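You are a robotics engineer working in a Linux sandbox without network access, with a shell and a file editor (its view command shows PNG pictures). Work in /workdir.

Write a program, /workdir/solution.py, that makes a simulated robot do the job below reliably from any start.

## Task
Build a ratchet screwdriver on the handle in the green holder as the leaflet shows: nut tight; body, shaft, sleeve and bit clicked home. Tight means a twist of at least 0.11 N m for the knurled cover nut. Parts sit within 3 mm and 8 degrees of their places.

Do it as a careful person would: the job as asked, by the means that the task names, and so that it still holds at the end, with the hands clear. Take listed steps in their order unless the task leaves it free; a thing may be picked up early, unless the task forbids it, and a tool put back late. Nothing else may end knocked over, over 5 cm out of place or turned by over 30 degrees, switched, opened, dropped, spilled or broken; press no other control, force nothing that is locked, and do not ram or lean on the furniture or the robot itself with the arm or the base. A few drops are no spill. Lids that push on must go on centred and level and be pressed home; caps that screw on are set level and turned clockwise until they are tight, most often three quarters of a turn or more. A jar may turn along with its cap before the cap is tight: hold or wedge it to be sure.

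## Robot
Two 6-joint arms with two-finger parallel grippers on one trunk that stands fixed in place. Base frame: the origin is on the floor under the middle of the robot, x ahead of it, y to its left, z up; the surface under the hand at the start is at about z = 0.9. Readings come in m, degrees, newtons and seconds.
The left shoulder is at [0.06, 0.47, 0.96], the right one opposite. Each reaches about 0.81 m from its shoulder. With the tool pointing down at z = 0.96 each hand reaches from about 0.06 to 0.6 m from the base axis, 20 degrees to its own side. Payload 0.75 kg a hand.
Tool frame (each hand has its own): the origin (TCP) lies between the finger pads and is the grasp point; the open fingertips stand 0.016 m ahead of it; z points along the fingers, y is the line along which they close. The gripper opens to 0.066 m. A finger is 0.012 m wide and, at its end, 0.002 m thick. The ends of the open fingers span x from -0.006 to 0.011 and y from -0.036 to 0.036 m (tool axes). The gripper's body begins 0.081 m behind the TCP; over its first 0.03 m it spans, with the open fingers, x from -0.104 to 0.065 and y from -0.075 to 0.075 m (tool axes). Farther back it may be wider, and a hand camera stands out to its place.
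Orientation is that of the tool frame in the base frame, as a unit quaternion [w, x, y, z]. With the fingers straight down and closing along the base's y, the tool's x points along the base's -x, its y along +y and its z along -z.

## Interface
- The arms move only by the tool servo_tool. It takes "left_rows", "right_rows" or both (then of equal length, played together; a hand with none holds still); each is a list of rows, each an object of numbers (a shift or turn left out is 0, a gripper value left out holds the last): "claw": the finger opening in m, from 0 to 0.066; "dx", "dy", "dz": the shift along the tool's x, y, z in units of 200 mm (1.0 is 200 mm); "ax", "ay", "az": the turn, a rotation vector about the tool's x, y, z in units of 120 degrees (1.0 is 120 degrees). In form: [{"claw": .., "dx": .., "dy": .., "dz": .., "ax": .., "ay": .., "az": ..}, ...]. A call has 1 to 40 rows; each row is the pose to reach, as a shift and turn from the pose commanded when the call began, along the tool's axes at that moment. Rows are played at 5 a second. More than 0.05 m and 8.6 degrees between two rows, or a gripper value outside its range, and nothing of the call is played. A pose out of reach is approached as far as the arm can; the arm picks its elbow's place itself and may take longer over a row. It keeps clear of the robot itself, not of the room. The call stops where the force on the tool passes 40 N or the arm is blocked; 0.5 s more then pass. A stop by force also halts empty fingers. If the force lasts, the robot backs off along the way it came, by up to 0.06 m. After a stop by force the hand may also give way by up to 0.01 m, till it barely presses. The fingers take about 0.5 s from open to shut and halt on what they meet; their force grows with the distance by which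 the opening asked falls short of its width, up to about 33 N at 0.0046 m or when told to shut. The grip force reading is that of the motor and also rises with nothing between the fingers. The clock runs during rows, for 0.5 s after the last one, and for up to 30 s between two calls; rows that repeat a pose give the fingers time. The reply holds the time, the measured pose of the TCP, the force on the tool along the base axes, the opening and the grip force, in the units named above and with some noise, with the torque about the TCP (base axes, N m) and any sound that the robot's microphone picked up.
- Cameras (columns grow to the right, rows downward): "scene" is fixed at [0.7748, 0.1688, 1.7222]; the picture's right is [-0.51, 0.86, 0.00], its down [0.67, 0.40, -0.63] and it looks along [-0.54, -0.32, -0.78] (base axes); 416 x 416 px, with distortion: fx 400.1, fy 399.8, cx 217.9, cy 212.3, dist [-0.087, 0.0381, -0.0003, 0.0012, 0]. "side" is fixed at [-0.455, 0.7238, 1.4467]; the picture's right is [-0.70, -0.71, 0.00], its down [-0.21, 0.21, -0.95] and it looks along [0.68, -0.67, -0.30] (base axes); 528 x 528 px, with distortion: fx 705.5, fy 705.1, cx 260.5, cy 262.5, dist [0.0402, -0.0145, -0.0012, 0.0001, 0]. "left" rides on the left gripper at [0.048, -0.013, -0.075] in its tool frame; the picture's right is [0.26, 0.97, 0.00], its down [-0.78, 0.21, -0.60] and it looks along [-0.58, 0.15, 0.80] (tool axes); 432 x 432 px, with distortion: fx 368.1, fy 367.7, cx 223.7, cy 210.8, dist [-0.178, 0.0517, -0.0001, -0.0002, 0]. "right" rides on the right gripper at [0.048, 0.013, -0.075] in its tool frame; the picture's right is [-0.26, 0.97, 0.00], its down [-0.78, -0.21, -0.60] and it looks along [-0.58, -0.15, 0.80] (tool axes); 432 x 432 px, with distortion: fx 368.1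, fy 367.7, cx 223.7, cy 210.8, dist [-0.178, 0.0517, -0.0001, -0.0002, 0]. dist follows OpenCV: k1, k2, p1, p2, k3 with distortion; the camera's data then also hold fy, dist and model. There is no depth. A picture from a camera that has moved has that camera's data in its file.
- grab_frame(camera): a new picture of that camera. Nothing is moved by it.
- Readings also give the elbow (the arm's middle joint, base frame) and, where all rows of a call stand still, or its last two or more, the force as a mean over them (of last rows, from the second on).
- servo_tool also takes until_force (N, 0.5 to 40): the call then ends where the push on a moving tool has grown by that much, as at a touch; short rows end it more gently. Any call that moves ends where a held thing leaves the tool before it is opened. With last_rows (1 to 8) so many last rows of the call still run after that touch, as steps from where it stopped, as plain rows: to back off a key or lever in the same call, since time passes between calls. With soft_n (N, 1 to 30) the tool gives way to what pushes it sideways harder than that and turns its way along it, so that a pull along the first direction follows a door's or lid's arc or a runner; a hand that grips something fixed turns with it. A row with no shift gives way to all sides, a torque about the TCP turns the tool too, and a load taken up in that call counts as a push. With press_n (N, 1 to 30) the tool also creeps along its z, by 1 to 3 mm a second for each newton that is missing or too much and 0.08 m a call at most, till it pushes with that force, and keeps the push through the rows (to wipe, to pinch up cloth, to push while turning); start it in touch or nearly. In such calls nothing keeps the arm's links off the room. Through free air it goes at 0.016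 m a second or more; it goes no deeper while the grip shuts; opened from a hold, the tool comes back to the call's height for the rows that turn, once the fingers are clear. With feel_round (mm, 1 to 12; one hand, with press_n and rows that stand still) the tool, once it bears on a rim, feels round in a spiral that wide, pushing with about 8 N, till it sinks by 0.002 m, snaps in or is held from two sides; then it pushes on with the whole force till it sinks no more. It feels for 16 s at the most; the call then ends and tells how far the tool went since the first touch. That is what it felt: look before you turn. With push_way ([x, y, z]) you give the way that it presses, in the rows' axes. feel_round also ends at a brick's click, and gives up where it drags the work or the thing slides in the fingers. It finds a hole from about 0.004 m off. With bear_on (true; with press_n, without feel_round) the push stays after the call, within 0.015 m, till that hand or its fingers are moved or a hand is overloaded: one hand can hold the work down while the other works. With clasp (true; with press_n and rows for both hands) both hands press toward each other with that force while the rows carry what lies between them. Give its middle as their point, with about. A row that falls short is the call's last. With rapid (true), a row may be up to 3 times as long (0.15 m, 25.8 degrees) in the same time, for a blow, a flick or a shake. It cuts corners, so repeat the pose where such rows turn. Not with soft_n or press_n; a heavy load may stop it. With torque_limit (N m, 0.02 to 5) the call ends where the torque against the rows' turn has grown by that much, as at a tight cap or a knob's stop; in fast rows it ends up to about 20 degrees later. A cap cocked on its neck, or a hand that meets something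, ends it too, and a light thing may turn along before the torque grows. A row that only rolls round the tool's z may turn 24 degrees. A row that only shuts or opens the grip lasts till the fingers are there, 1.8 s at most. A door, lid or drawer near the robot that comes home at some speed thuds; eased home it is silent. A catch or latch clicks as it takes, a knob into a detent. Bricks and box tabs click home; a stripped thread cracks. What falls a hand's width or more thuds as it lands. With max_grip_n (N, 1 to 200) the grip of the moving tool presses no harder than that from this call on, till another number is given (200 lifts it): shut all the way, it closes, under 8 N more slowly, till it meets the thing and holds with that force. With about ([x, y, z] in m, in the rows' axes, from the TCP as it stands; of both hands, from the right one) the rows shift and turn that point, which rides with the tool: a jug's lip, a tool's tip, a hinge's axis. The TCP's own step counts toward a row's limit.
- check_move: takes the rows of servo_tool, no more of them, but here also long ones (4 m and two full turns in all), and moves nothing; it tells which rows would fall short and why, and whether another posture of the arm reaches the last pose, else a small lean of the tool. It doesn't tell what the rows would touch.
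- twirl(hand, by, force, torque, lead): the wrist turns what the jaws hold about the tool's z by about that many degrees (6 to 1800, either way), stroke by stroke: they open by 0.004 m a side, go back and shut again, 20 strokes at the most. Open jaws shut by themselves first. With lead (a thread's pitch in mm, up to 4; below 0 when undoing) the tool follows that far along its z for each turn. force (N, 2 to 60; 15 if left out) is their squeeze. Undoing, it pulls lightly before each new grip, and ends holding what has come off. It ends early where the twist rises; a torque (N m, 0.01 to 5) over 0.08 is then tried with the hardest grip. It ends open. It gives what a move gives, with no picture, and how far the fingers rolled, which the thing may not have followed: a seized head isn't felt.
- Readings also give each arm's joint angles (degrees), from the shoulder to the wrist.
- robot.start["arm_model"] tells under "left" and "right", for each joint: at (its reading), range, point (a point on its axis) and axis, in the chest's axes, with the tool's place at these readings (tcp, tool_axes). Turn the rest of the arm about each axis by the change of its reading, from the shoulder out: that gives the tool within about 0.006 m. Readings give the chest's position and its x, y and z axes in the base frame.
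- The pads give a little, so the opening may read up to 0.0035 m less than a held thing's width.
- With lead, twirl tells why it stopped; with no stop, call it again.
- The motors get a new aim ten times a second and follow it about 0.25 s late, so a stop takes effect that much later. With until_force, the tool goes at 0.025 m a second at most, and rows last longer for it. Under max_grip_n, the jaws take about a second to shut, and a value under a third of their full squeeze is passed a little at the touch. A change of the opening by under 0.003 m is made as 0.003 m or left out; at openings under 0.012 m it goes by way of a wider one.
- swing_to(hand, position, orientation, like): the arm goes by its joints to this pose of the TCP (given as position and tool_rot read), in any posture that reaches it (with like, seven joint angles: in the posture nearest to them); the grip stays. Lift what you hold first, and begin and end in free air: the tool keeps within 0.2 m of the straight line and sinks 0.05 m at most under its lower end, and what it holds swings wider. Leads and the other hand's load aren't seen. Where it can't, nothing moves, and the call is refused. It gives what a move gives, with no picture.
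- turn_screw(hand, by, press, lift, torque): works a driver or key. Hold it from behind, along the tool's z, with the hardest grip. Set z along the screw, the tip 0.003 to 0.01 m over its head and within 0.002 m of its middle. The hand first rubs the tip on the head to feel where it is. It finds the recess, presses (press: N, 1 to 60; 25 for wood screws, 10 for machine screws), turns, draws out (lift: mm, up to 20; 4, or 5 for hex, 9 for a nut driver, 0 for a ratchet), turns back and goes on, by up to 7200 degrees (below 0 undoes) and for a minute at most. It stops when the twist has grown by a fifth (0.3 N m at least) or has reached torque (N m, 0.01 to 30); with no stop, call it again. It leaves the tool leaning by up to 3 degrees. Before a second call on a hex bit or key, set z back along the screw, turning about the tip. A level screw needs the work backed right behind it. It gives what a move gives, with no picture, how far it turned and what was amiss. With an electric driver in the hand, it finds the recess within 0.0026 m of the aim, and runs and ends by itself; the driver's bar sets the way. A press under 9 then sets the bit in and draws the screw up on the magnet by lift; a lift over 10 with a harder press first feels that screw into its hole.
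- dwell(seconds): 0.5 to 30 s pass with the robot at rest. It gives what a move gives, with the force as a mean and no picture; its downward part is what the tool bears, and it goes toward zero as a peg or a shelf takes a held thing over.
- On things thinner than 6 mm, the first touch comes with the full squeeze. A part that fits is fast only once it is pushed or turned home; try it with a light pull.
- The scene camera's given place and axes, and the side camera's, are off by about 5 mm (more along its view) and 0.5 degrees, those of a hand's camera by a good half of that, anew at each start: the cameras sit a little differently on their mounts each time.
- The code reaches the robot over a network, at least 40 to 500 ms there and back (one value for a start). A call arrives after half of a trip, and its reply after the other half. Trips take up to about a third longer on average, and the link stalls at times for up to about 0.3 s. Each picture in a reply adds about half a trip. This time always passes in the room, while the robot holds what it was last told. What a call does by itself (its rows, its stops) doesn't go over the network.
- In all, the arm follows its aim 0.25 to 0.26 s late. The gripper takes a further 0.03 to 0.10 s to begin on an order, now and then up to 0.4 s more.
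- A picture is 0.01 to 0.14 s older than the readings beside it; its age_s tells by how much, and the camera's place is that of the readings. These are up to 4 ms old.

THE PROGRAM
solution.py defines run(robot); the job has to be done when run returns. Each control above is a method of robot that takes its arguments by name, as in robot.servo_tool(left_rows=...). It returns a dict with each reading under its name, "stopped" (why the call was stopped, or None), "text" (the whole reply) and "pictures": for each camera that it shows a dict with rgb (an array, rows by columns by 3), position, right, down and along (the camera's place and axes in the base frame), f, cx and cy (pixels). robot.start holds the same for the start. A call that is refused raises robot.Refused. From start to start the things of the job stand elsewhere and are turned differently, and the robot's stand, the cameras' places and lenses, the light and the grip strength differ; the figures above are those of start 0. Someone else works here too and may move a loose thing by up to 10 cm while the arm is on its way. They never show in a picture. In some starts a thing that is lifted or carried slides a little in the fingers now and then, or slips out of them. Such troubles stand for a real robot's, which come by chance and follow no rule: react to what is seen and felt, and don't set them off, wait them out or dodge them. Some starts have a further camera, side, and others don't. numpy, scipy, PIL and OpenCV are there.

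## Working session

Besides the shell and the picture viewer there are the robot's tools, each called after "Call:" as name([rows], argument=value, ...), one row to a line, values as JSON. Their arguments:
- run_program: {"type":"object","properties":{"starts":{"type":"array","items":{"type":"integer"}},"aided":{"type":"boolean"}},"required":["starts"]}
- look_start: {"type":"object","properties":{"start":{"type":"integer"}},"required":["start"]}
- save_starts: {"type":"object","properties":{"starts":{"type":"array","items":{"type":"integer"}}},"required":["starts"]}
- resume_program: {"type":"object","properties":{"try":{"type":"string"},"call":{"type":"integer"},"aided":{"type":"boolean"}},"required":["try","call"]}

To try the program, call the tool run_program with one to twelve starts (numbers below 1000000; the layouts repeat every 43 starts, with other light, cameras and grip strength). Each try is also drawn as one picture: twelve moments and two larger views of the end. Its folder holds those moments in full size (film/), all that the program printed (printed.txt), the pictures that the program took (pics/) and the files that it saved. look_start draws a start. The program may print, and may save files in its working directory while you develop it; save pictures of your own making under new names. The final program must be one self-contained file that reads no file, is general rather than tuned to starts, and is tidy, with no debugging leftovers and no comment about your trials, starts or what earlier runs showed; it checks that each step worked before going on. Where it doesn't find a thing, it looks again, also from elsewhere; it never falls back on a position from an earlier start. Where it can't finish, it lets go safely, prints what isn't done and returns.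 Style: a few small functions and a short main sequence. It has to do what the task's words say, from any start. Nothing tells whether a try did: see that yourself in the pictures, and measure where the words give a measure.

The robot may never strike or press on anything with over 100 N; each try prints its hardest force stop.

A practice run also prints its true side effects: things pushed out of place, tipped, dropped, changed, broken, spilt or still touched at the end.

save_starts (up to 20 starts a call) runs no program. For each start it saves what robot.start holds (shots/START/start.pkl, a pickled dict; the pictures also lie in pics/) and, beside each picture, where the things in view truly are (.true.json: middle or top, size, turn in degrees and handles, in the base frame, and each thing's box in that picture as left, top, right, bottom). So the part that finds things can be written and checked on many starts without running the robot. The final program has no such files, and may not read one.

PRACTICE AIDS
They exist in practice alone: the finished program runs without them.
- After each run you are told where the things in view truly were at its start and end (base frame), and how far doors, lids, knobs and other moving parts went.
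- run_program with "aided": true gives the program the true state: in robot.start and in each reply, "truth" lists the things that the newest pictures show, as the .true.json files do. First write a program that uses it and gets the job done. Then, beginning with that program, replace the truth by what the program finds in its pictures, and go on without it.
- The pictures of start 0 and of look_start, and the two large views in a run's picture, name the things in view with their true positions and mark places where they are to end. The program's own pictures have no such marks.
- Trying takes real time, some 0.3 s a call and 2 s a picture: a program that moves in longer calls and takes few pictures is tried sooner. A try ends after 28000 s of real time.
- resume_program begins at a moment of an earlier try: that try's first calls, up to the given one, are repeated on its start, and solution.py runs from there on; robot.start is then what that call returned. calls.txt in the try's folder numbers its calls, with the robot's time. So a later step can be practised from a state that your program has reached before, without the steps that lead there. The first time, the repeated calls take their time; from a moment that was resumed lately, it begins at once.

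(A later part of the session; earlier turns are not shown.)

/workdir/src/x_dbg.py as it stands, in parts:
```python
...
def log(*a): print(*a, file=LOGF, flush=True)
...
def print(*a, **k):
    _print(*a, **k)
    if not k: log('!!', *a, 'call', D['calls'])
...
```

View /workdir/v/a.png

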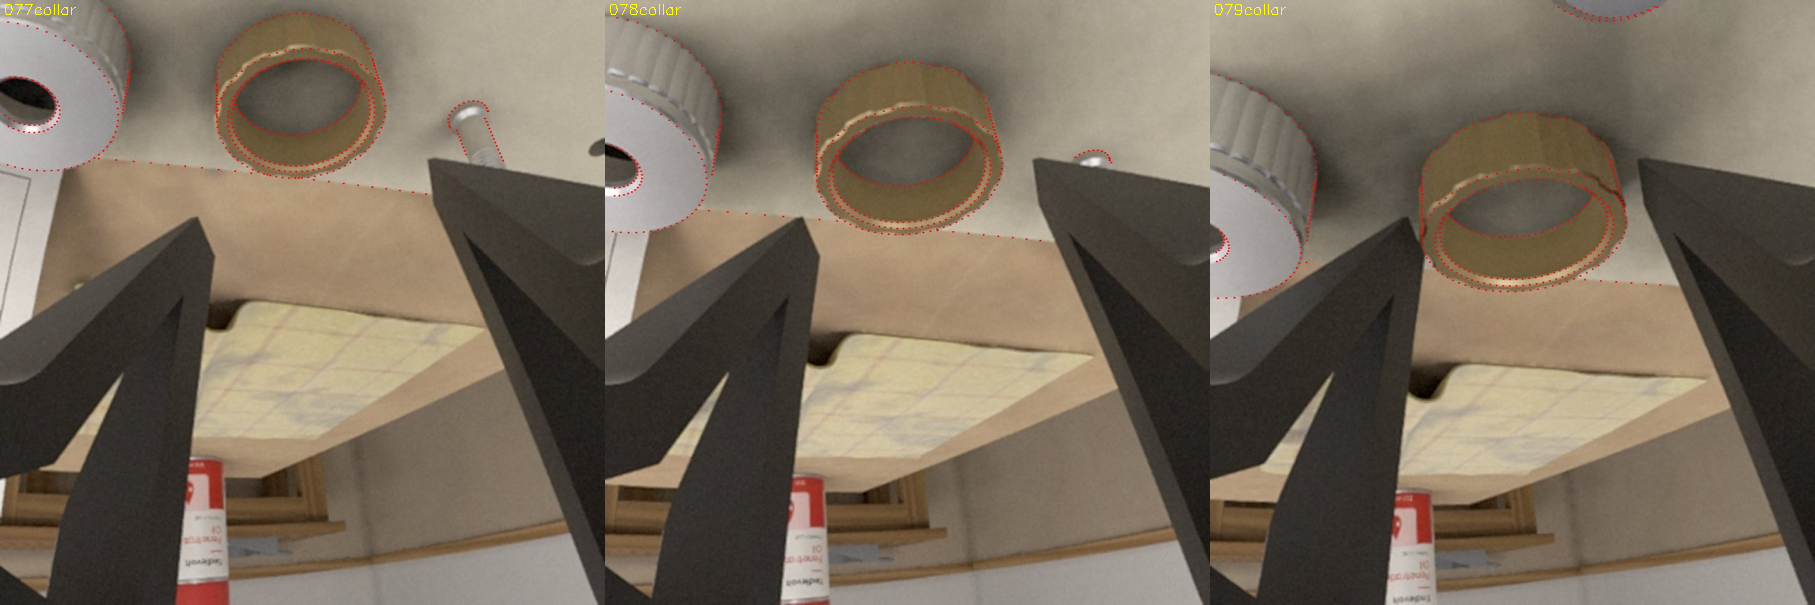

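```bash
cd /workdir; sed -n '/^MOUNT gear/,/^MOUNT collar/p' runs/034_start1/log.txt | cut -c1-170 | head -24; sed -n '/^MOUNT pawl 2/,/^MOUNT gear/p' runs/034_start1/log.txt | cut -c1-170 | head -8; echo; grep -hE "look .* \[(-?[0-9]{2}\.|[-0-9.]+ -?[0-9]{2}\.|[-0-9.]+ [-0-9.]+ -?[0-9]{2}\.)" runs/034_start*/log.txt | grep -v "d6.0\|leaflet" | grep -E "^   look [0-9]+ [lr] d[0-9.]+ \[[^]]*[0-9]{2}\." | cut -c1-150
```

```text
MOUNT gear call 232 clock 538.0 real 642
 plan gear left cost 60 lean 15 15 w11 to table up [0.341, -0.015, 0.9] [-44, 29, 70, 0, 66, 0] [-60, 33, 66, 0, 66, 0] 10s
   look 65 l d2.7 [1.3 -2.8 -1.3 -0.3 0.5 0.2] 0.67  gear:0.62 [0.4 0.1 0.0 -0.4 -0.5 0.1] T [0.443, 0.097] y-74 t0 z0.916
   look 66 l d1.0 [-0.6 0.3 0.1 0.0 0.1 -0.1] 0.63  gear:0.60 [0.2 -0.1 0.0 0.0 -0.1 0.0] T [0.443, 0.097] y-74 t0 z0.916
   look 67 l d0.7 [-0.2 0.1 -0.0 0.1 0.0 -0.0] 0.66  gear:0.65 [0.0 -0.1 -0.0 -0.1 0.0 -0.1] T [0.443, 0.097] y-74 t0 z0.916
  picked F[0.3, -1.1, -1.5] w10.1
   look 68 l d2.0 [0.5 1.2 -0.2 0.0 0.0 0.1] 0.71 board:0.96 gear:0.71 [0.6 0.1 -0.6 -0.1 -0.3 0.1] T [0.335, -0.009] y-89 t1 z0.919
   look 69 l d0.6 [0.0 0.0 0.0 0.0 0.0 0.0] 0.69 board:-1.00 gear:0.73 [0.0 0.0 -0.1 -0.1 -0.1 -0.1] T [0.335, -0.01] y-89 t2 z0.909
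  release [0.7 0.9 0.1 0.8 0.4 0.2] F[-2.9, 4.1, 0.4] w10.1
 plan gear right cost 5 lean 10 10 w11 to body up [0.426, -0.225, 1.022] [60, 32, 66, -5, 73, 31] [34, 9, 79, -1, 82, 4] 0s
   look 70 r d4.0 [0.5 1.1 -0.1 0.0 -0.0 0.1] 0.67  gear:0.65 [0.0 0.0 0.0 -0.1 -0.1 0.1] T [0.335, -0.009] y-89 t0 z0.9
   look 71 r d0.8 [0.2 0.0 0.0 -0.0 -0.0 0.0] 0.69  gear:0.64 [-0.1 -0.0 0.0 -0.1 -0.0 0.0] T [0.335, -0.009] y-89 t0 z0.9
   look 72 r d0.7 [-0.2 0.0 0.2 0.0 -0.0 0.0] 0.67  gear:0.63 [0.1 0.0 -0.0 0.0 -0.1 -0.0] T [0.335, -0.009] y-89 t0 z0.9
  picked F[1.0, 1.5, 0.0] w9.7
   look 73 r d4.0 [0.1 -0.4 0.9 -0.0 0.2 0.0] 0.63 body:0.59 gear:0.59 [-0.4 -0.1 -0.1 0.1 -0.6 -0.2] T [0.424, -0.218] y-89 t1 z1.052
   look 74 r d0.7 [-0.1 -0.0 -0.2 -0.1 -0.1 0.0] 0.63/0.63 body:0.61 gear:0.58 [0.2 -0.0 -0.0 0.0 0.3 -0.0] T [0.423, -0.219] y-89 t1 z1.042
     enter [0.4 -0.6 -1.2 -0.6 0.2 0.2] F[-4.1, -2.4, -3.5] w9.7 8
     sink [0.2 -0.6 -0.1 -0.2 -0.0 -0.1] F[0.3, -0.4, -1.2] w9.7 2
   look 75 r d0.9 [-0.1 0.2 0.2 0.0 -0.1 0.0] 0.65 body:0.65 gear:0.58 [0.1 0.1 0.1 -0.1 0.2 0.1] T [0.423, -0.22] y-89 t0 z1.027
  release [0.1 -0.3 3.9 -0.2 0.1 0.0] F[0.3, -0.4, -1.2] w9.7
   look 76 r d0.9 [-0.2 -0.1 0.3 -0.0 0.1 -0.1] 0.65  gear:0.65 [0.0 -0.1 -0.1 -0.1 0.1 -0.0] T [0.423, -0.22] y-89 t0 z1.022
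DONE gear yaw 0 T [0.423, -0.22] y-89 t0 z1.022
MOUNT collar call 289 clock 658.3 real 719
MOUNT pawl 2 call 204 clock 487.1 real 607
 plan pawl 2 right cost 59 lean 30 30 w5 to body up [0.426, -0.235, 1.019] [64, 45, 47, -24, 69, 53] [42, -1, 98, -22, 61, 49] 0s
   look 58 r d4.0 [-3.1 2.6 0.7 0.4 0.0 0.2] 0.63  pawl 2:0.69 [0.0 -0.0 0.0 -0.4 -0.1 0.2] T [0.423, -0.21] y91 t0 z1.019 | [0.392, 0.061] y-74 t0 z0.916
   look 59 r d0.8 [0.3 -0.4 -0.4 0.1 -0.0 -0.0] 0.68  pawl 2:0.62 [-0.0 -0.1 0.0 -0.1 -0.0 -0.3] T [0.423, -0.21] y91 t0 z1.019 | [0.392, 0.061] y-74 t0 z0.916
   look 60 r d0.8 [-0.2 0.1 -0.1 -0.1 0.0 0.1] 0.65  pawl 2:0.56 [-0.1 -0.1 -0.0 -0.1 -0.1 -0.2] T [0.423, -0.21] y91 t0 z1.019 | [0.392, 0.061] y-74 t0 z0.916
  picked F[1.0, 0.2, 0.0] w3.8
   look 61 r d4.0 [-2.3 0.4 0.5 0.3 0.3 0.2] 0.67 body:0.70 pawl 2:0.69 [-0.7 0.1 -0.5 -0.1 0.5 0.2] T [0.423, -0.21] y91 t0 z1.019 | [0.42, -0.229] y-88 t2 z1.06
   look 62 r d0.9 [-0.0 0.0 0.1 0.0 0.0 0.0] 0.66 body:0.69 pawl 2:0.63 [-0.0 0.0 0.0 -0.0 -0.1 0.0] T [0.423, -0.21] y91 t0 z1.019 | [0.421, -0.23] y-89 t1 z1.047

   look 84 r d4.0 [23.6 -20.8 -0.3 0.3 -0.5 -1.3] 0.17/0.57  nut:0.76 [-1.3 -2.2 -0.1 -0.4 -0.2 0.0] T [0.463, -0.035] y-78 t0 z0.925
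```

```bash
cd /workdir/runs; python - <<'E'
import re,glob,numpy as np
np.set_printoptions(suppress=True,linewidth=200,precision=1)
C=[];E={}
for f in glob.glob('034_start*/log.txt'):
    part=None;first=True
    for l in open(f):
        if m:=re.match(r'   look \d+ (.) d([\d.]+) \[([^\]]*)\] ([\d./]+)',l):
            v=np.array(m[3].split(),float); C.append((float(m[2]),np.linalg.norm(v[:3]),np.linalg.norm(v[3:])))
        if m:=re.match(r' plan (\w+).* to (\w+)',l): part=m[1]+'>'+m[2]; first=True
        if m:=re.match(r'     enter \[([^\]]*)\]',l):
            if first: E.setdefault(part,[]).append([np.array(m[1].split(),float)[:3],None])
        if (m:=re.match(r'     sink \[([^\]]*)\]',l)) and first: E[part][-1][1]=np.array(m[1].split(),float)[:3]; first=False
C=np.array(C)
for lo,hi in ((0,1),(1,2),(2,3.5),(3.5,4.1),(5,7)):
    c=C[(C[:,0]>lo)&(C[:,0]<=hi)]; print(lo,hi,len(c),np.percentile(c[:,1],[50,90,99,100]),np.percentile(c[:,2],[50,90,99,100]))
for p,v in E.items():
    e=np.array([a for a,b in v]); s=np.array([b for a,b in v if b is not None]); print(p,len(v),'enter',e.mean(0),e.std(0),'sink',s.mean(0),s.std(0),'blocked',(s[:,2]>2).sum())
E
sed -n '/^MOUNT bush/,/^DONE bush/p' 034_start0/log.txt | grep enter | cut -c1-80
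```

```text
0 1 1202 [0.3 0.7 1.4 3.2] [0.1 0.2 0.4 1.8]
1 2 187 [0.7 1.5 5.1 5.9] [0.1 0.4 0.8 2.4]
2 3.5 120 [1.5 3.8 6.2 7.8] [0.3 0.8 1.5 1.6]
3.5 4.1 469 [ 1.6  4.4  8.7 31.5] [0.3 0.8 1.5 2.9]
5 7 24 [ 5.2  9.  11.4 11.5] [3.  4.6 6.1 6.2]
body>handle 12 enter [ 0.1  0.  -2.7] [0.5 0.5 1.1] sink [ 0.   0.2 -0.6] [0.4 0.5 0.8] blocked 0
bush>body 13 enter [ 0.2  0.5 -2.4] [0.7 0.4 1.1] sink [ 0.4  0.7 -0. ] [0.5 0.6 0.9] blocked 1
pawl>body 24 enter [ 0.1  0.6 -2.7] [0.4 0.4 1.1] sink [0.2 0.4 0. ] [0.6 0.5 0.7] blocked 0
gear>body 12 enter [ 0.2  0.1 -2.8] [0.7 0.4 1.1] sink [ 0.2  0.1 -0.4] [0.7 0.6 1. ] blocked 0
collar>body 12 enter [ 0.5  0.3 -2.5] [0.6 0.6 1.3] sink [1.3 0.8 0.9] [0.5 0.4 0.3] blocked 0
nut>body 12 enter [ 0.4  0.4 -2.8] [0.8 0.7 1.1] sink [ 0.3 -0.1 -0.2] [0.8 0.6 0.6] blocked 0
shaft>gear 15 enter [ 0.9  0.6 -0.8] [0.9 0.8 1.4] sink [1.  0.9 3.2] [1.4 1.3 4.4] blocked 7
magnet>shaft 11 enter [ 0.5  0.5 -2.4] [0.5 0.4 0.8] sink [0.7 0.6 1.8] [1.  0.6 0.9] blocked 6
sleeve>shaft 11 enter [ 0.8  0.2 -2.2] [0.8 0.6 0.9] sink [ 0.4  0.1 -0.1] [0.6 0.7 0.8] blocked 0
bit>sleeve 6 enter [ 1.5  0.  -1.2] [0.9 1.4 1.3] sink [0.5 0.1 1.6] [0.9 0.4 1.6] blocked 2
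shaft>board 3 enter [ 0.3 -0.2 -3.6] [0.4 0.9 1.1] sink [ 0.9 -0.7 -0.4] [0.4 0.5 0.5] blocked 0
     enter [-0.2 0.9 -1.2 -0.5 0.6 0.3] F[0.3, 0.3, 5.0] w13.3 10
     enter [-0.2 1.2 -1.1 -0.2 0.7 -0.1] F[-2.3, -1.7, 0.6] w13.3 6
     enter [0.2 1.8 -1.3 -0.4 0.5 0.2] F[-3.0, -1.1, 1.0] w13.3 4
     enter [0.2 0.9 -1.3 -0.4 0.6 -0.0] F[1.0, 1.1, 3.0] w13.3 4
     enter [0.4 -0.2 -1.3 0.2 1.1 -0.2] F[-0.2, 0.7, 3.4] w13.3 8
     enter [0.1 0.2 -1.6 -0.8 0.7 -0.1] F[-1.1, 0.1, -0.7] w13.3 4
     enter [0.3 0.4 -0.9 -0.4 0.7 0.5] F[0.9, 0.3, 5.3] w13.4 6
     enter [-0.1 1.6 -1.6 0.3 1.4 -0.1] F[0.3, 1.4, 3.9] w13.4 18
     enter [-0.7 0.1 -1.0 -1.3 0.6 0.2] F[-5.1, -3.5, -2.0] w13.4 15
     enter [-0.1 1.9 -1.5 -0.2 0.9 -0.4] F[1.0, 1.8, 5.1] w13.4 6
     enter [0.6 1.4 -1.3 -0.1 0.4 0.2] F[-1.4, -0.6, 0.0] w13.3 16
     enter [0.8 0.3 -1.7 -0.2 -0.0 -0.0] F[3.2, 2.6, 2.5] w13.3 5
```

```bash
cd /workdir/src; wc -l *.py; cat mk.sh; cat a_geo.py b_vis.py
```

```text
  119 a_geo.py
  290 b_vis.py
   92 c_mod.py
  197 d_hand.py
  112 e_bench.py
  185 f_plan.py
  247 g_look.py
  272 h_work.py
    1 x_arg.py
  114 x_dbg.py
   11 x_res.py
 1640 total
cd /workdir/src; cat a_geo.py b_vis.py c_mod.py d_hand.py e_bench.py f_plan.py g_look.py h_work.py > ../dev/libx.py; cat ../dev/libx.py "$@" > ../solution.py; python -c "import ast;ast.parse(open('../solution.py').read())"
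"""Builds the ratchet screwdriver on the handle in the green holder.

Poses are 4x4 matrices in the base frame, in metres; the sizes of things are in millimetres.
"""
from collections import namedtuple
from contextlib import suppress
from copy import copy
from itertools import combinations, product

import cv2
import numpy as np
from scipy.spatial import ConvexHull
from scipy.spatial.transform import Rotation

MM, DEG = 1e-3, np.pi / 180
UNITS = np.repeat([MM, DEG], 3)
TABLE = 0.9


class Mishap(Exception):
    """A step that has not worked."""


def require(condition, trouble):
    if not condition:
        raise Mishap(trouble)


# ---------------------------------------------------------------- poses

def turn(vector):
    return cv2.Rodrigues(np.asarray(vector, float))[0]


def frame(place=(0, 0, 0), axes=np.eye(3)):
    pose = np.eye(4)
    pose[:3, :3], pose[:3, 3] = axes, place
    return pose


def shift(x=0, y=0, z=0):
    return frame(np.array([x, y, z]) * MM)


def spin(x=0, y=0, z=0):
    return frame(axes=turn(np.array([x, y, z]) * DEG))


def inv(pose):
    return frame(-pose[:3, :3].T @ pose[:3, 3], pose[:3, :3].T)


def apply(pose, points):
    return points @ pose[:3, :3].T + pose[:3, 3]


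def nudged(pose, change):
    """The pose shifted and turned about its own origin by a 6-vector in its parent's axes."""
    return frame(pose[:3, 3] + change[:3], turn(change[3:]) @ pose[:3, :3])


def change(start, end):
    return np.r_[end[:3, 3] - start[:3, 3], Rotation.from_matrix(end[:3, :3] @ start[:3, :3].T).as_rotvec()]


def between(start, end, step, angle):
    """Poses along the straight way from start to end, at most step mm and angle degrees apart."""
    whole = change(start, end)
    count = int(max(np.linalg.norm(whole[:3]) / (step * MM), np.linalg.norm(whole[3:]) / (angle * DEG))) + 1
    return [nudged(start, whole * (k + 1) / count) for k in range(count)]


def azimuth(vector):
    return np.arctan2(vector[1], vector[0]) / DEG


def upright(pose):
    return pose[2, 2] > 0.7


def turned(pose, step):
    """The pose turned about its own z in steps of so many degrees."""
    return np.array([pose @ spin(z=angle) for angle in range(0, 360, step)])


def grid(xs, ys, step, z=TABLE):
    return np.array([*product(np.arange(*xs, step * MM), np.arange(*ys, step * MM), [z])])


# ---------------------------------------------------------------- the arms' kinematics

SHOULDER = {'left': np.array([0.06, 0.47, 0.96]), 'right': np.array([0.06, -0.47, 0.96])}
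UPPER_ARM, FOREARM, WRIST_TO_TCP, ELBOW_BEND = 0.3059, 0.3, 0.1997, 11.25 * DEG
RANGES = np.array([[-170, -100, 15, -170, 0, -166], [170, 66, 173, 170, 122, 166]]) * DEG


def forward(side, q):
    waist = turn([0, 0, q[0]])
    upper, fore = waist @ turn([0, q[1] + ELBOW_BEND, 0]), waist @ turn([0, q[1] + q[2], 0])
    axes = fore @ turn([0, 0, q[3]]) @ turn([0, q[4], 0]) @ turn([0, 0, q[5]])
    return frame(SHOULDER[side] + upper[:, 2] * UPPER_ARM + fore[:, 2] * FOREARM + axes[:, 2] * WRIST_TO_TCP, axes)


def joints(side, pose):
    """The joint angles for a pose of the TCP, or for a stack of them; beyond reach, those of the stretched arm."""
    x, y, z = (pose[..., :3, 3] - pose[..., :3, 2] * WRIST_TO_TCP - SHOULDER[side]).T
    elbow = np.arccos(np.clip((x * x + y * y + z * z - UPPER_ARM ** 2 - FOREARM ** 2) / (2 * UPPER_ARM * FOREARM), -1, 1))
    waist = np.arctan2(y, x)
    upper = np.arctan2(np.hypot(x, y), z) - np.arctan2(FOREARM * np.sin(elbow), UPPER_ARM + FOREARM * np.cos(elbow))
    cw, sw, cf, sf = np.cos(waist), np.sin(waist), np.cos(upper + elbow), np.sin(upper + elbow)
    fore = np.array([[cw * cf, sw * cf, -sf], [-sw, cw, 0 * cw], [cw * sf, sw * sf, cf]])
    w = np.einsum('ij...,kj...->ik...', fore, pose[..., :3, :3].T.copy())
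    return np.array([waist, upper - ELBOW_BEND, elbow + ELBOW_BEND,
                     np.arctan2(w[1, 2], w[0, 2]), np.arccos(np.clip(w[2, 2], -1, 1)), np.arctan2(w[2, 1], -w[2, 0])]).T


def pointing(heading, lean):
    """Fingers down, leaning out along the heading by lean degrees, with the camera behind them."""
    return spin(z=heading) @ spin(y=180 - lean)


# ---------------------------------------------------------------- shapes, and fitting them to pictures

def polygon(radius, z, count=20, start=0):
    angles = start * DEG + np.arange(count) * 2 * np.pi / count
    return np.c_[radius * np.cos(angles), radius * np.sin(angles), np.full(count, z)]


def hexagon(flats, z):
    return polygon(flats / np.sqrt(3), z, 6, 30)


def oblong(x, y, z):
    return np.array([[x, y, z], [-x, y, z], [-x, -y, z], [x, -y, z]], float)


class Shape:
    """The edges of a rigid thing, the convex blocks that it fills, points on their skin and the holes in their tops."""

    def __init__(self):
        self.lines, self.rings, self.walls, self.blocks, self.holes = [], [], [], [], []
        self.skin = np.zeros((0, 3))

    def mask(self):
        """The same without edges: it only hides other things."""
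        mask = Shape()
        mask.blocks, mask.skin = self.blocks, self.skin
        return mask

    def path(self, points):
        self.lines += list(zip(points[:-1] * MM, points[1:] * MM))
        return self

    def loop(self, points):
        return self.path(np.r_[points, points[:1]])

    def ring(self, radius, z, at=(0, 0)):
        self.rings.append((radius * MM, np.array([*at, z]) * MM))
        return self

    def block(self, *points):
        hull = ConvexHull(np.vstack(points) * MM)
        self.blocks.append(np.unique(hull.equations.round(7), axis=0))
        corners = hull.points[hull.simplices]
        skin = np.linspace(corners, np.roll(corners, 1, 1), 10).reshape(-1, 3)
        self.skin = np.vstack([self.skin, hull.points, skin[np.unique(skin // (5 * MM), axis=0, return_index=True)[1]]])
        return self

    def hole(self, mouth):
        self.holes.append((ConvexHull(mouth[:, :2] * MM).equations, mouth[0, 2] * MM))
        return self

    def cylinder(self, radius, low, high):
        self.walls.append((radius * MM, low * MM, high * MM))
        return self.block(polygon(radius, low), polygon(radius, high))

    def prism(self, low, high):
        self.lines += list(zip(low * MM, high * MM))
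        return self.block(low, high)

    def edges(self, eye, step):
        """Points along the edges and the outline as seen from eye, and the edges' directions."""
        points, ways, lines = [np.zeros((0, 3))], [np.zeros((0, 3))], list(self.lines)
        for radius, low, high in self.walls:
            if radius < np.hypot(*eye[:2]):
                for a in np.arctan2(eye[1], eye[0]) + np.arccos(radius / np.hypot(*eye[:2])) * np.array([1, -1]):
                    lines.append(tuple(np.array([radius * np.cos(a), radius * np.sin(a), z]) for z in (low, high)))
        for a, b in lines:
            count = int(np.clip(np.linalg.norm(b - a) / step, 1, 60))
            points.append(a + np.outer((np.arange(count) + 0.5) / count, b - a))
            ways.append(np.tile((b - a) / np.linalg.norm(b - a), (count, 1)))
        for radius, middle in self.rings:
            circle = polygon(1, 0, int(np.clip(2 * np.pi * radius / step, 10, 72)))
            points.append(circle * radius + middle)
            ways.append(circle[:, [1, 0, 2]] * [-1, 1, 0])
        return np.vstack(points), np.vstack(ways)

    def hides(self, eye, points, margin):
        hidden = np.zeros(len(points), bool)
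        for planes in self.blocks:
            a, b = planes[:, :3] @ eye + planes[:, 3] - margin, points @ planes[:, :3].T + planes[:, 3] - margin
            cut = a / np.where(a == b, 1, a - b)
            enter, leave = np.where((a > 0) & (b <= 0), cut, 0).max(1), np.where((a <= 0) & (b > 0), cut, 1).min(1)
            hidden |= ~((a > 0) & (b > 0)).any(1) & (enter < leave)
        for sides, z in self.holes:
            mouth = points + (eye - points) * ((z - points[:, 2]) / (eye[2] - points[:, 2]))[:, None]
            inside = [(p[:, :2] @ sides[:, :2].T + sides[:, 2]).max(1) < 0.1 * MM for p in (points, mouth)]
            hidden &= ~((points[:, 2] < z) & inside[0] & inside[1] & (eye[2] > z))
        return hidden

    def distance(self, points):
        """Roughly how far outside the shape each point lies."""
        return np.min([(points @ planes[:, :3].T + planes[:, 3]).max(1) for planes in self.blocks], axis=0)


class Picture:
    def __init__(self, data):
        self.rgb, self.size = data['rgb'], len(data['rgb'])
        self.lens = np.array([[data['f'], 0, data['cx']], [0, data['fy'], data['cy']], [0, 0, 1]])
        self.distortion = np.asarray(data['dist'], float)
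        axes = np.array([data['right'], data['down'], data['along']]).T
        self.pose = frame(data['position'], Rotation.from_matrix(axes).as_matrix())
        self.smooth = cv2.GaussianBlur(self.rgb.astype(np.float32) + 25, (0, 0), 0.7)
        self.free, self.maps = np.ones((self.size, self.size), bool), {}

    def pixels(self, points):
        x, y = (points[..., k] / np.maximum(points[..., 2], 1e-3) for k in (0, 1))
        k1, k2, p1, p2, _ = self.distortion
        r2 = np.minimum(x * x + y * y, 2)
        gain = 1 + r2 * (k1 + r2 * k2)
        gain += 2 * (p1 * y + p2 * x)
        return np.stack([x * gain + p2 * r2, y * gain + p1 * r2], -1) * self.lens.diagonal()[:2] + self.lens[:2, 2]

    def rays(self, pixels):
        flat = cv2.undistortPointsIter(np.asarray(pixels, float).reshape(-1, 1, 2), self.lens, self.distortion,
                                       None, None, (3, 20, 1e-6))[:, 0]
        return np.c_[flat, np.ones(len(flat))]

    def colours(self, pixels):
        pixels = pixels.astype(np.float32)
        return cv2.remap(self.smooth, pixels[..., 0], pixels[..., 1], cv2.INTER_LINEAR, borderMode=cv2.BORDER_REPLICATE)

    def outline(self, shapes, spacing=4):
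        """The edge points in view of [(shape, pose in the camera)]: owners, places, pixels and normals."""
        found = []
        for k, (shape, pose) in enumerate(shapes):
            eye = inv(pose)[:3, 3]
            points, ways = shape.edges(eye, spacing * np.linalg.norm(eye) / self.lens[0, 0])
            placed = apply(pose, points)
            pixels = self.pixels(placed)
            along = self.pixels(apply(pose, points + ways * 1e-4)) - pixels
            length = np.linalg.norm(along, axis=1) + 1e-9
            ok = (pixels > 3).all(1) & (pixels < self.size - 4).all(1) & (length * placed[:, 2] > 2.5e-5 * self.lens[0, 0])
            ok &= placed[:, 2] > 0.02
            for other, where in shapes:
                if ok.any():
                    margin = -0.2 * MM if other.lines or other.rings else 0.8 * MM
                    ok[ok] = ~other.hides(inv(where)[:3, 3], apply(inv(where), placed[ok]), margin)
            found.append((np.full(ok.sum(), k), placed[ok], pixels[ok], (along[:, ::-1] * [1, -1] / length[:, None])[ok]))
        return [np.concatenate(column) for column in zip(*found)]

    def cover(self, shapes):
        """Leaves what [(shape, pose in the camera)] fill out of the ratings."""
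        cells = np.mgrid[1:self.size:3, 1:self.size:3].T
        far, taken = self.rays(cells) * 3, False
        for shape, pose in shapes:
            taken |= shape.hides(inv(pose)[:3, 3], apply(inv(pose), far), 1.2 * MM)
        taken = cv2.resize(np.float32(taken).reshape(cells.shape[:2]), self.free.shape)
        self.free, self.maps = self.free & (taken == 0), {}

    def shows(self, pixels):
        """Which of the pixels lie in the picture and aren't covered."""
        cells = np.clip(pixels + 1.5, 0, self.size + 1).astype(int)
        return np.pad(self.free, 1)[cells[..., 1], cells[..., 0]]

    def stands_out(self, inner, outer):
        """For rows of inner and outer pixels: up to 1, how far the inner alone differ from the outer ones' usual colour."""
        hidden = [np.repeat(~self.shows(pixels)[..., None], 3, -1) for pixels in (inner, outer)]
        colours = [np.ma.array(np.log(self.colours(pixels)), mask=mask) for pixels, mask in zip((inner, outer), hidden)]
        ground, shares = np.ma.median(colours[1], axis=1, keepdims=True), []
        for ratio in (colour - ground for colour in colours):
            difference = np.sqrt(0.08 * ratio.mean(2) ** 2 + 3 * ratio.var(2))
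            shares.append((difference ** 2 / (difference ** 2 + 0.06 ** 2)).mean(1).filled(0))
        return (shares[0] - shares[1]) * (hidden[1].mean((1, 2)) < 0.6)

    def rate(self, pixels, normals, blur):
        """How well each set of pixels lies on edges with these normals, give or take blur pixels."""
        if blur not in self.maps:
            light = cv2.GaussianBlur(np.log(self.smooth), (0, 0), 0.3 + blur / 6)
            gx, gy, maps = cv2.Sobel(light, -1, 1, 0) / 8, cv2.Sobel(light, -1, 0, 1) / 8, []
            for c, s, _ in polygon(1, 0, 16)[:8]:
                edge = np.maximum(np.linalg.norm(gx * c + gy * s, axis=2) - np.linalg.norm(gx * s - gy * c, axis=2), 0)
                edge = cv2.dilate(np.float32(edge / (edge + 0.04) * self.free), np.ones((blur // 2 * 2 + 1,) * 2))
                edge = cv2.GaussianBlur(edge, (0, 0), blur * 0.6) - 0.7 * cv2.GaussianBlur(edge, (0, 0), 4 + 2 * blur)
                maps.append(np.pad(edge * self.free, 1))
            self.maps[blur] = np.array(maps)
        ways = np.round(np.arctan2(normals[:, 1], normals[:, 0]) * 8 / np.pi).astype(int) % 8
        cells = np.clip(pixels + 1.5, 0, self.size + 1).astype(int)
        return self.maps[blur][ways, cells[..., 1], cells[..., 0]].sum(-1) / (len(ways) + 10)

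    def steps(self, pixels, normals, reach):
        """The offsets along the normals of the four strongest colour steps near each pixel, and their trust."""
        offsets = np.arange(-reach - 1.5, reach + 1.6, 0.5)
        line = pixels[:, None] + normals[:, None] * offsets[None, :, None]
        profile = sum(self.colours(line + normals[:, None, ::-1] * [k, -k]) for k in (-1.2, 0, 1.2)) / 3
        rise, level = profile[:, 2:] - profile[:, :-2], profile[:, 1:-1]
        light = rise.sum(2) / level.sum(2)
        power = np.sqrt(light ** 2 + 2 * ((rise / level - light[..., None]) ** 2).sum(2))
        slope = power * level.mean(2)
        a, b, c = slope[:, :-2], slope[:, 1:-1], slope[:, 2:]
        peaks = np.where((b > a) & (b >= c), power[:, 1:-1], 0)
        places = offsets[2:-2] + np.clip(0.25 * (a - c) / np.minimum(a - 2 * b + c, -1e-9), -1, 1)
        best = np.argsort(-peaks, 1)[:, :4]
        places, peaks = np.take_along_axis(places, best, 1), np.take_along_axis(peaks, best, 1)
        return places, peaks ** 2 / (peaks ** 2 + 0.03 ** 2) * np.sqrt(peaks / (peaks[:, :1] + 1e-9))


def linearised(picture, scene, z):
    """The outline of scene(z): owners, pixels, normals, and how the pixels move with z."""
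    shapes = scene(z)
    owners, placed, pixels, normals = picture.outline(shapes)
    slopes = []
    for unit in np.eye(len(z)):
        moves = np.array([pose @ inv(old) for (_, pose), (_, old) in zip(scene(z + 1e-3 * unit), shapes)])[owners]
        slopes.append((picture.pixels(np.einsum('nij,nj->ni', moves[:, :3, :3], placed) + moves[:, :3, 3]) - pixels) / 1e-3)
    return owners, pixels, normals, np.array(slopes)


def guesses(picture, scene, count):
    """Likely values of z, by rating random ones on ever sharper edges and breeding from the best."""
    _, pixels, normals, slopes = linearised(picture, scene, np.zeros(count))
    if len(pixels) < 8:
        return []
    few, random = slice(0, None, len(pixels) // 200 + 1), np.random.default_rng(0)
    pixels, normals, slopes = pixels[few], normals[few], slopes[:, few]
    scatter = np.median(np.linalg.norm(slopes, axis=(0, 2))) + 0.1
    best, noise = np.zeros((1, count)), 1.2
    for blur in [blur for blur in (12, 7, 4, 2) if blur <= max(scatter, 2)]:
        for _ in range(2):
            z = best[random.integers(len(best), size=1500)] + random.normal(0, noise, (1500, count))
            rates = picture.rate(pixels + np.tensordot(z, slopes, 1), normals, blur) - 0.002 * (z ** 2).sum(1)
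            best, noise = z[np.argsort(-rates)[:30]], min(noise * 0.7, 1.2 * blur / scatter)
    return [best[0]]


def refined(picture, scene, z):
    """Lays the outline of scene(z) on the nearest edges. Returns a score, z, the points' owners and their match."""
    for reach in (7, 4, 2.5):
        owners, pixels, normals, slopes = linearised(picture, scene, z)
        if len(owners) < 8:
            return 0, z, owners, np.zeros(len(owners))
        places, trust = picture.steps(pixels, normals, reach)
        slopes, step = (slopes * normals).sum(2).T, np.zeros(len(z))
        for width in np.geomspace(reach * 0.6, max(0.6, reach * 0.2), 10):
            misses = places - (slopes @ step)[:, None]
            match = trust * np.exp(-0.5 * (misses / width) ** 2)
            weights = match / (match.sum(1, keepdims=True) + 0.2) / max(1.0, width * 1.5) ** 2
            normal = slopes.T @ (slopes * weights.sum(1)[:, None]) + np.eye(len(z))
            step += np.linalg.solve(normal, slopes.T @ (weights * misses).sum(1) - z - step)
        z = z + step
    return (match.max(1).sum() - z @ z / 2) / (len(match) + 5), z, owners, match.max(1)


def fit(picture, scene, spread):
    """Adjusts x, expected near 0 within spread, till the [(shape, pose)] of scene(x) lie on the picture's edges.

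    Returns a score, x, and for each edge point its shape's index and how well it is matched."""
    def scaled(z):
        return scene(z * spread)

    starts = [np.zeros(len(spread))] + guesses(picture, scaled, len(spread))
    score, z, owners, match = max((refined(picture, scaled, z) for z in starts), key=lambda result: result[0])
    return score, z * spread, owners, match


def search(picture, view, shapes, attitudes, spots, blur):
    """The poses, best first, in which a group of [(shape, pose)] suits the picture: these attitudes on these spots."""
    spots, found = spots[picture.shows(picture.pixels(apply(view, spots)))], []
    tiles = np.round(spots / (0.25 * (inv(view)[2, 3] - TABLE))) @ [1, 100, 0]
    for tile in (spots[tiles == number] for number in np.unique(tiles)):
        for attitude in attitudes:
            base = view @ frame(tile.mean(0)) @ attitude
            _, placed, _, normals = picture.outline([(shape, base @ pose) for shape, pose in shapes], 2 * blur)
            rates = picture.rate(picture.pixels(placed + (tile - tile.mean(0))[:, None] @ view[:3, :3].T), normals, blur)
            found.append((rates.max(), frame(tile[rates.argmax()]) @ attitude))
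    return [pose for _, pose in sorted(found, key=lambda entry: -entry[0])]


def specks(picture, view, spots, size):
    """The few spots on which something of about this size seems to lie."""
    spots = spots[::len(spots) // 30000 + 1]
    inner, outer = (picture.pixels(apply(view, spots[:, None] + polygon(radius, height, count) * MM))
                    for radius, height, count in ((1.5, 2.5, 5), (0.6 * size + 4, 0, 16)))
    rates, found = picture.stands_out(inner, outer) if len(spots) else np.zeros(0), []
    while len(found) < 5 and rates.max(initial=0) > 0.15:
        found.append(spots[rates.argmax()])
        rates[np.linalg.norm(spots - found[-1], axis=1) < 0.7 * size * MM] = 0
    return found


def distinctness(picture, points):
    """How well the figure of these points, given in the camera, stands out from what is round it."""
    pixels = picture.pixels(points)
    hull = ConvexHull(pixels)
    corners = pixels[hull.vertices]
    rim = np.linspace(corners, np.roll(corners, 1, 0), 8).reshape(-1, 2)
    outward = hull.equations[(rim @ hull.equations[:, :2].T + hull.equations[:, 2]).argmax(1), :2]
    inner = 0.8 * pixels + 0.2 * pixels.mean(0)
    return picture.stands_out(inner[None], (rim + outward * (3 + 0.6 / points[:, 2].mean()))[None])[0]
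```

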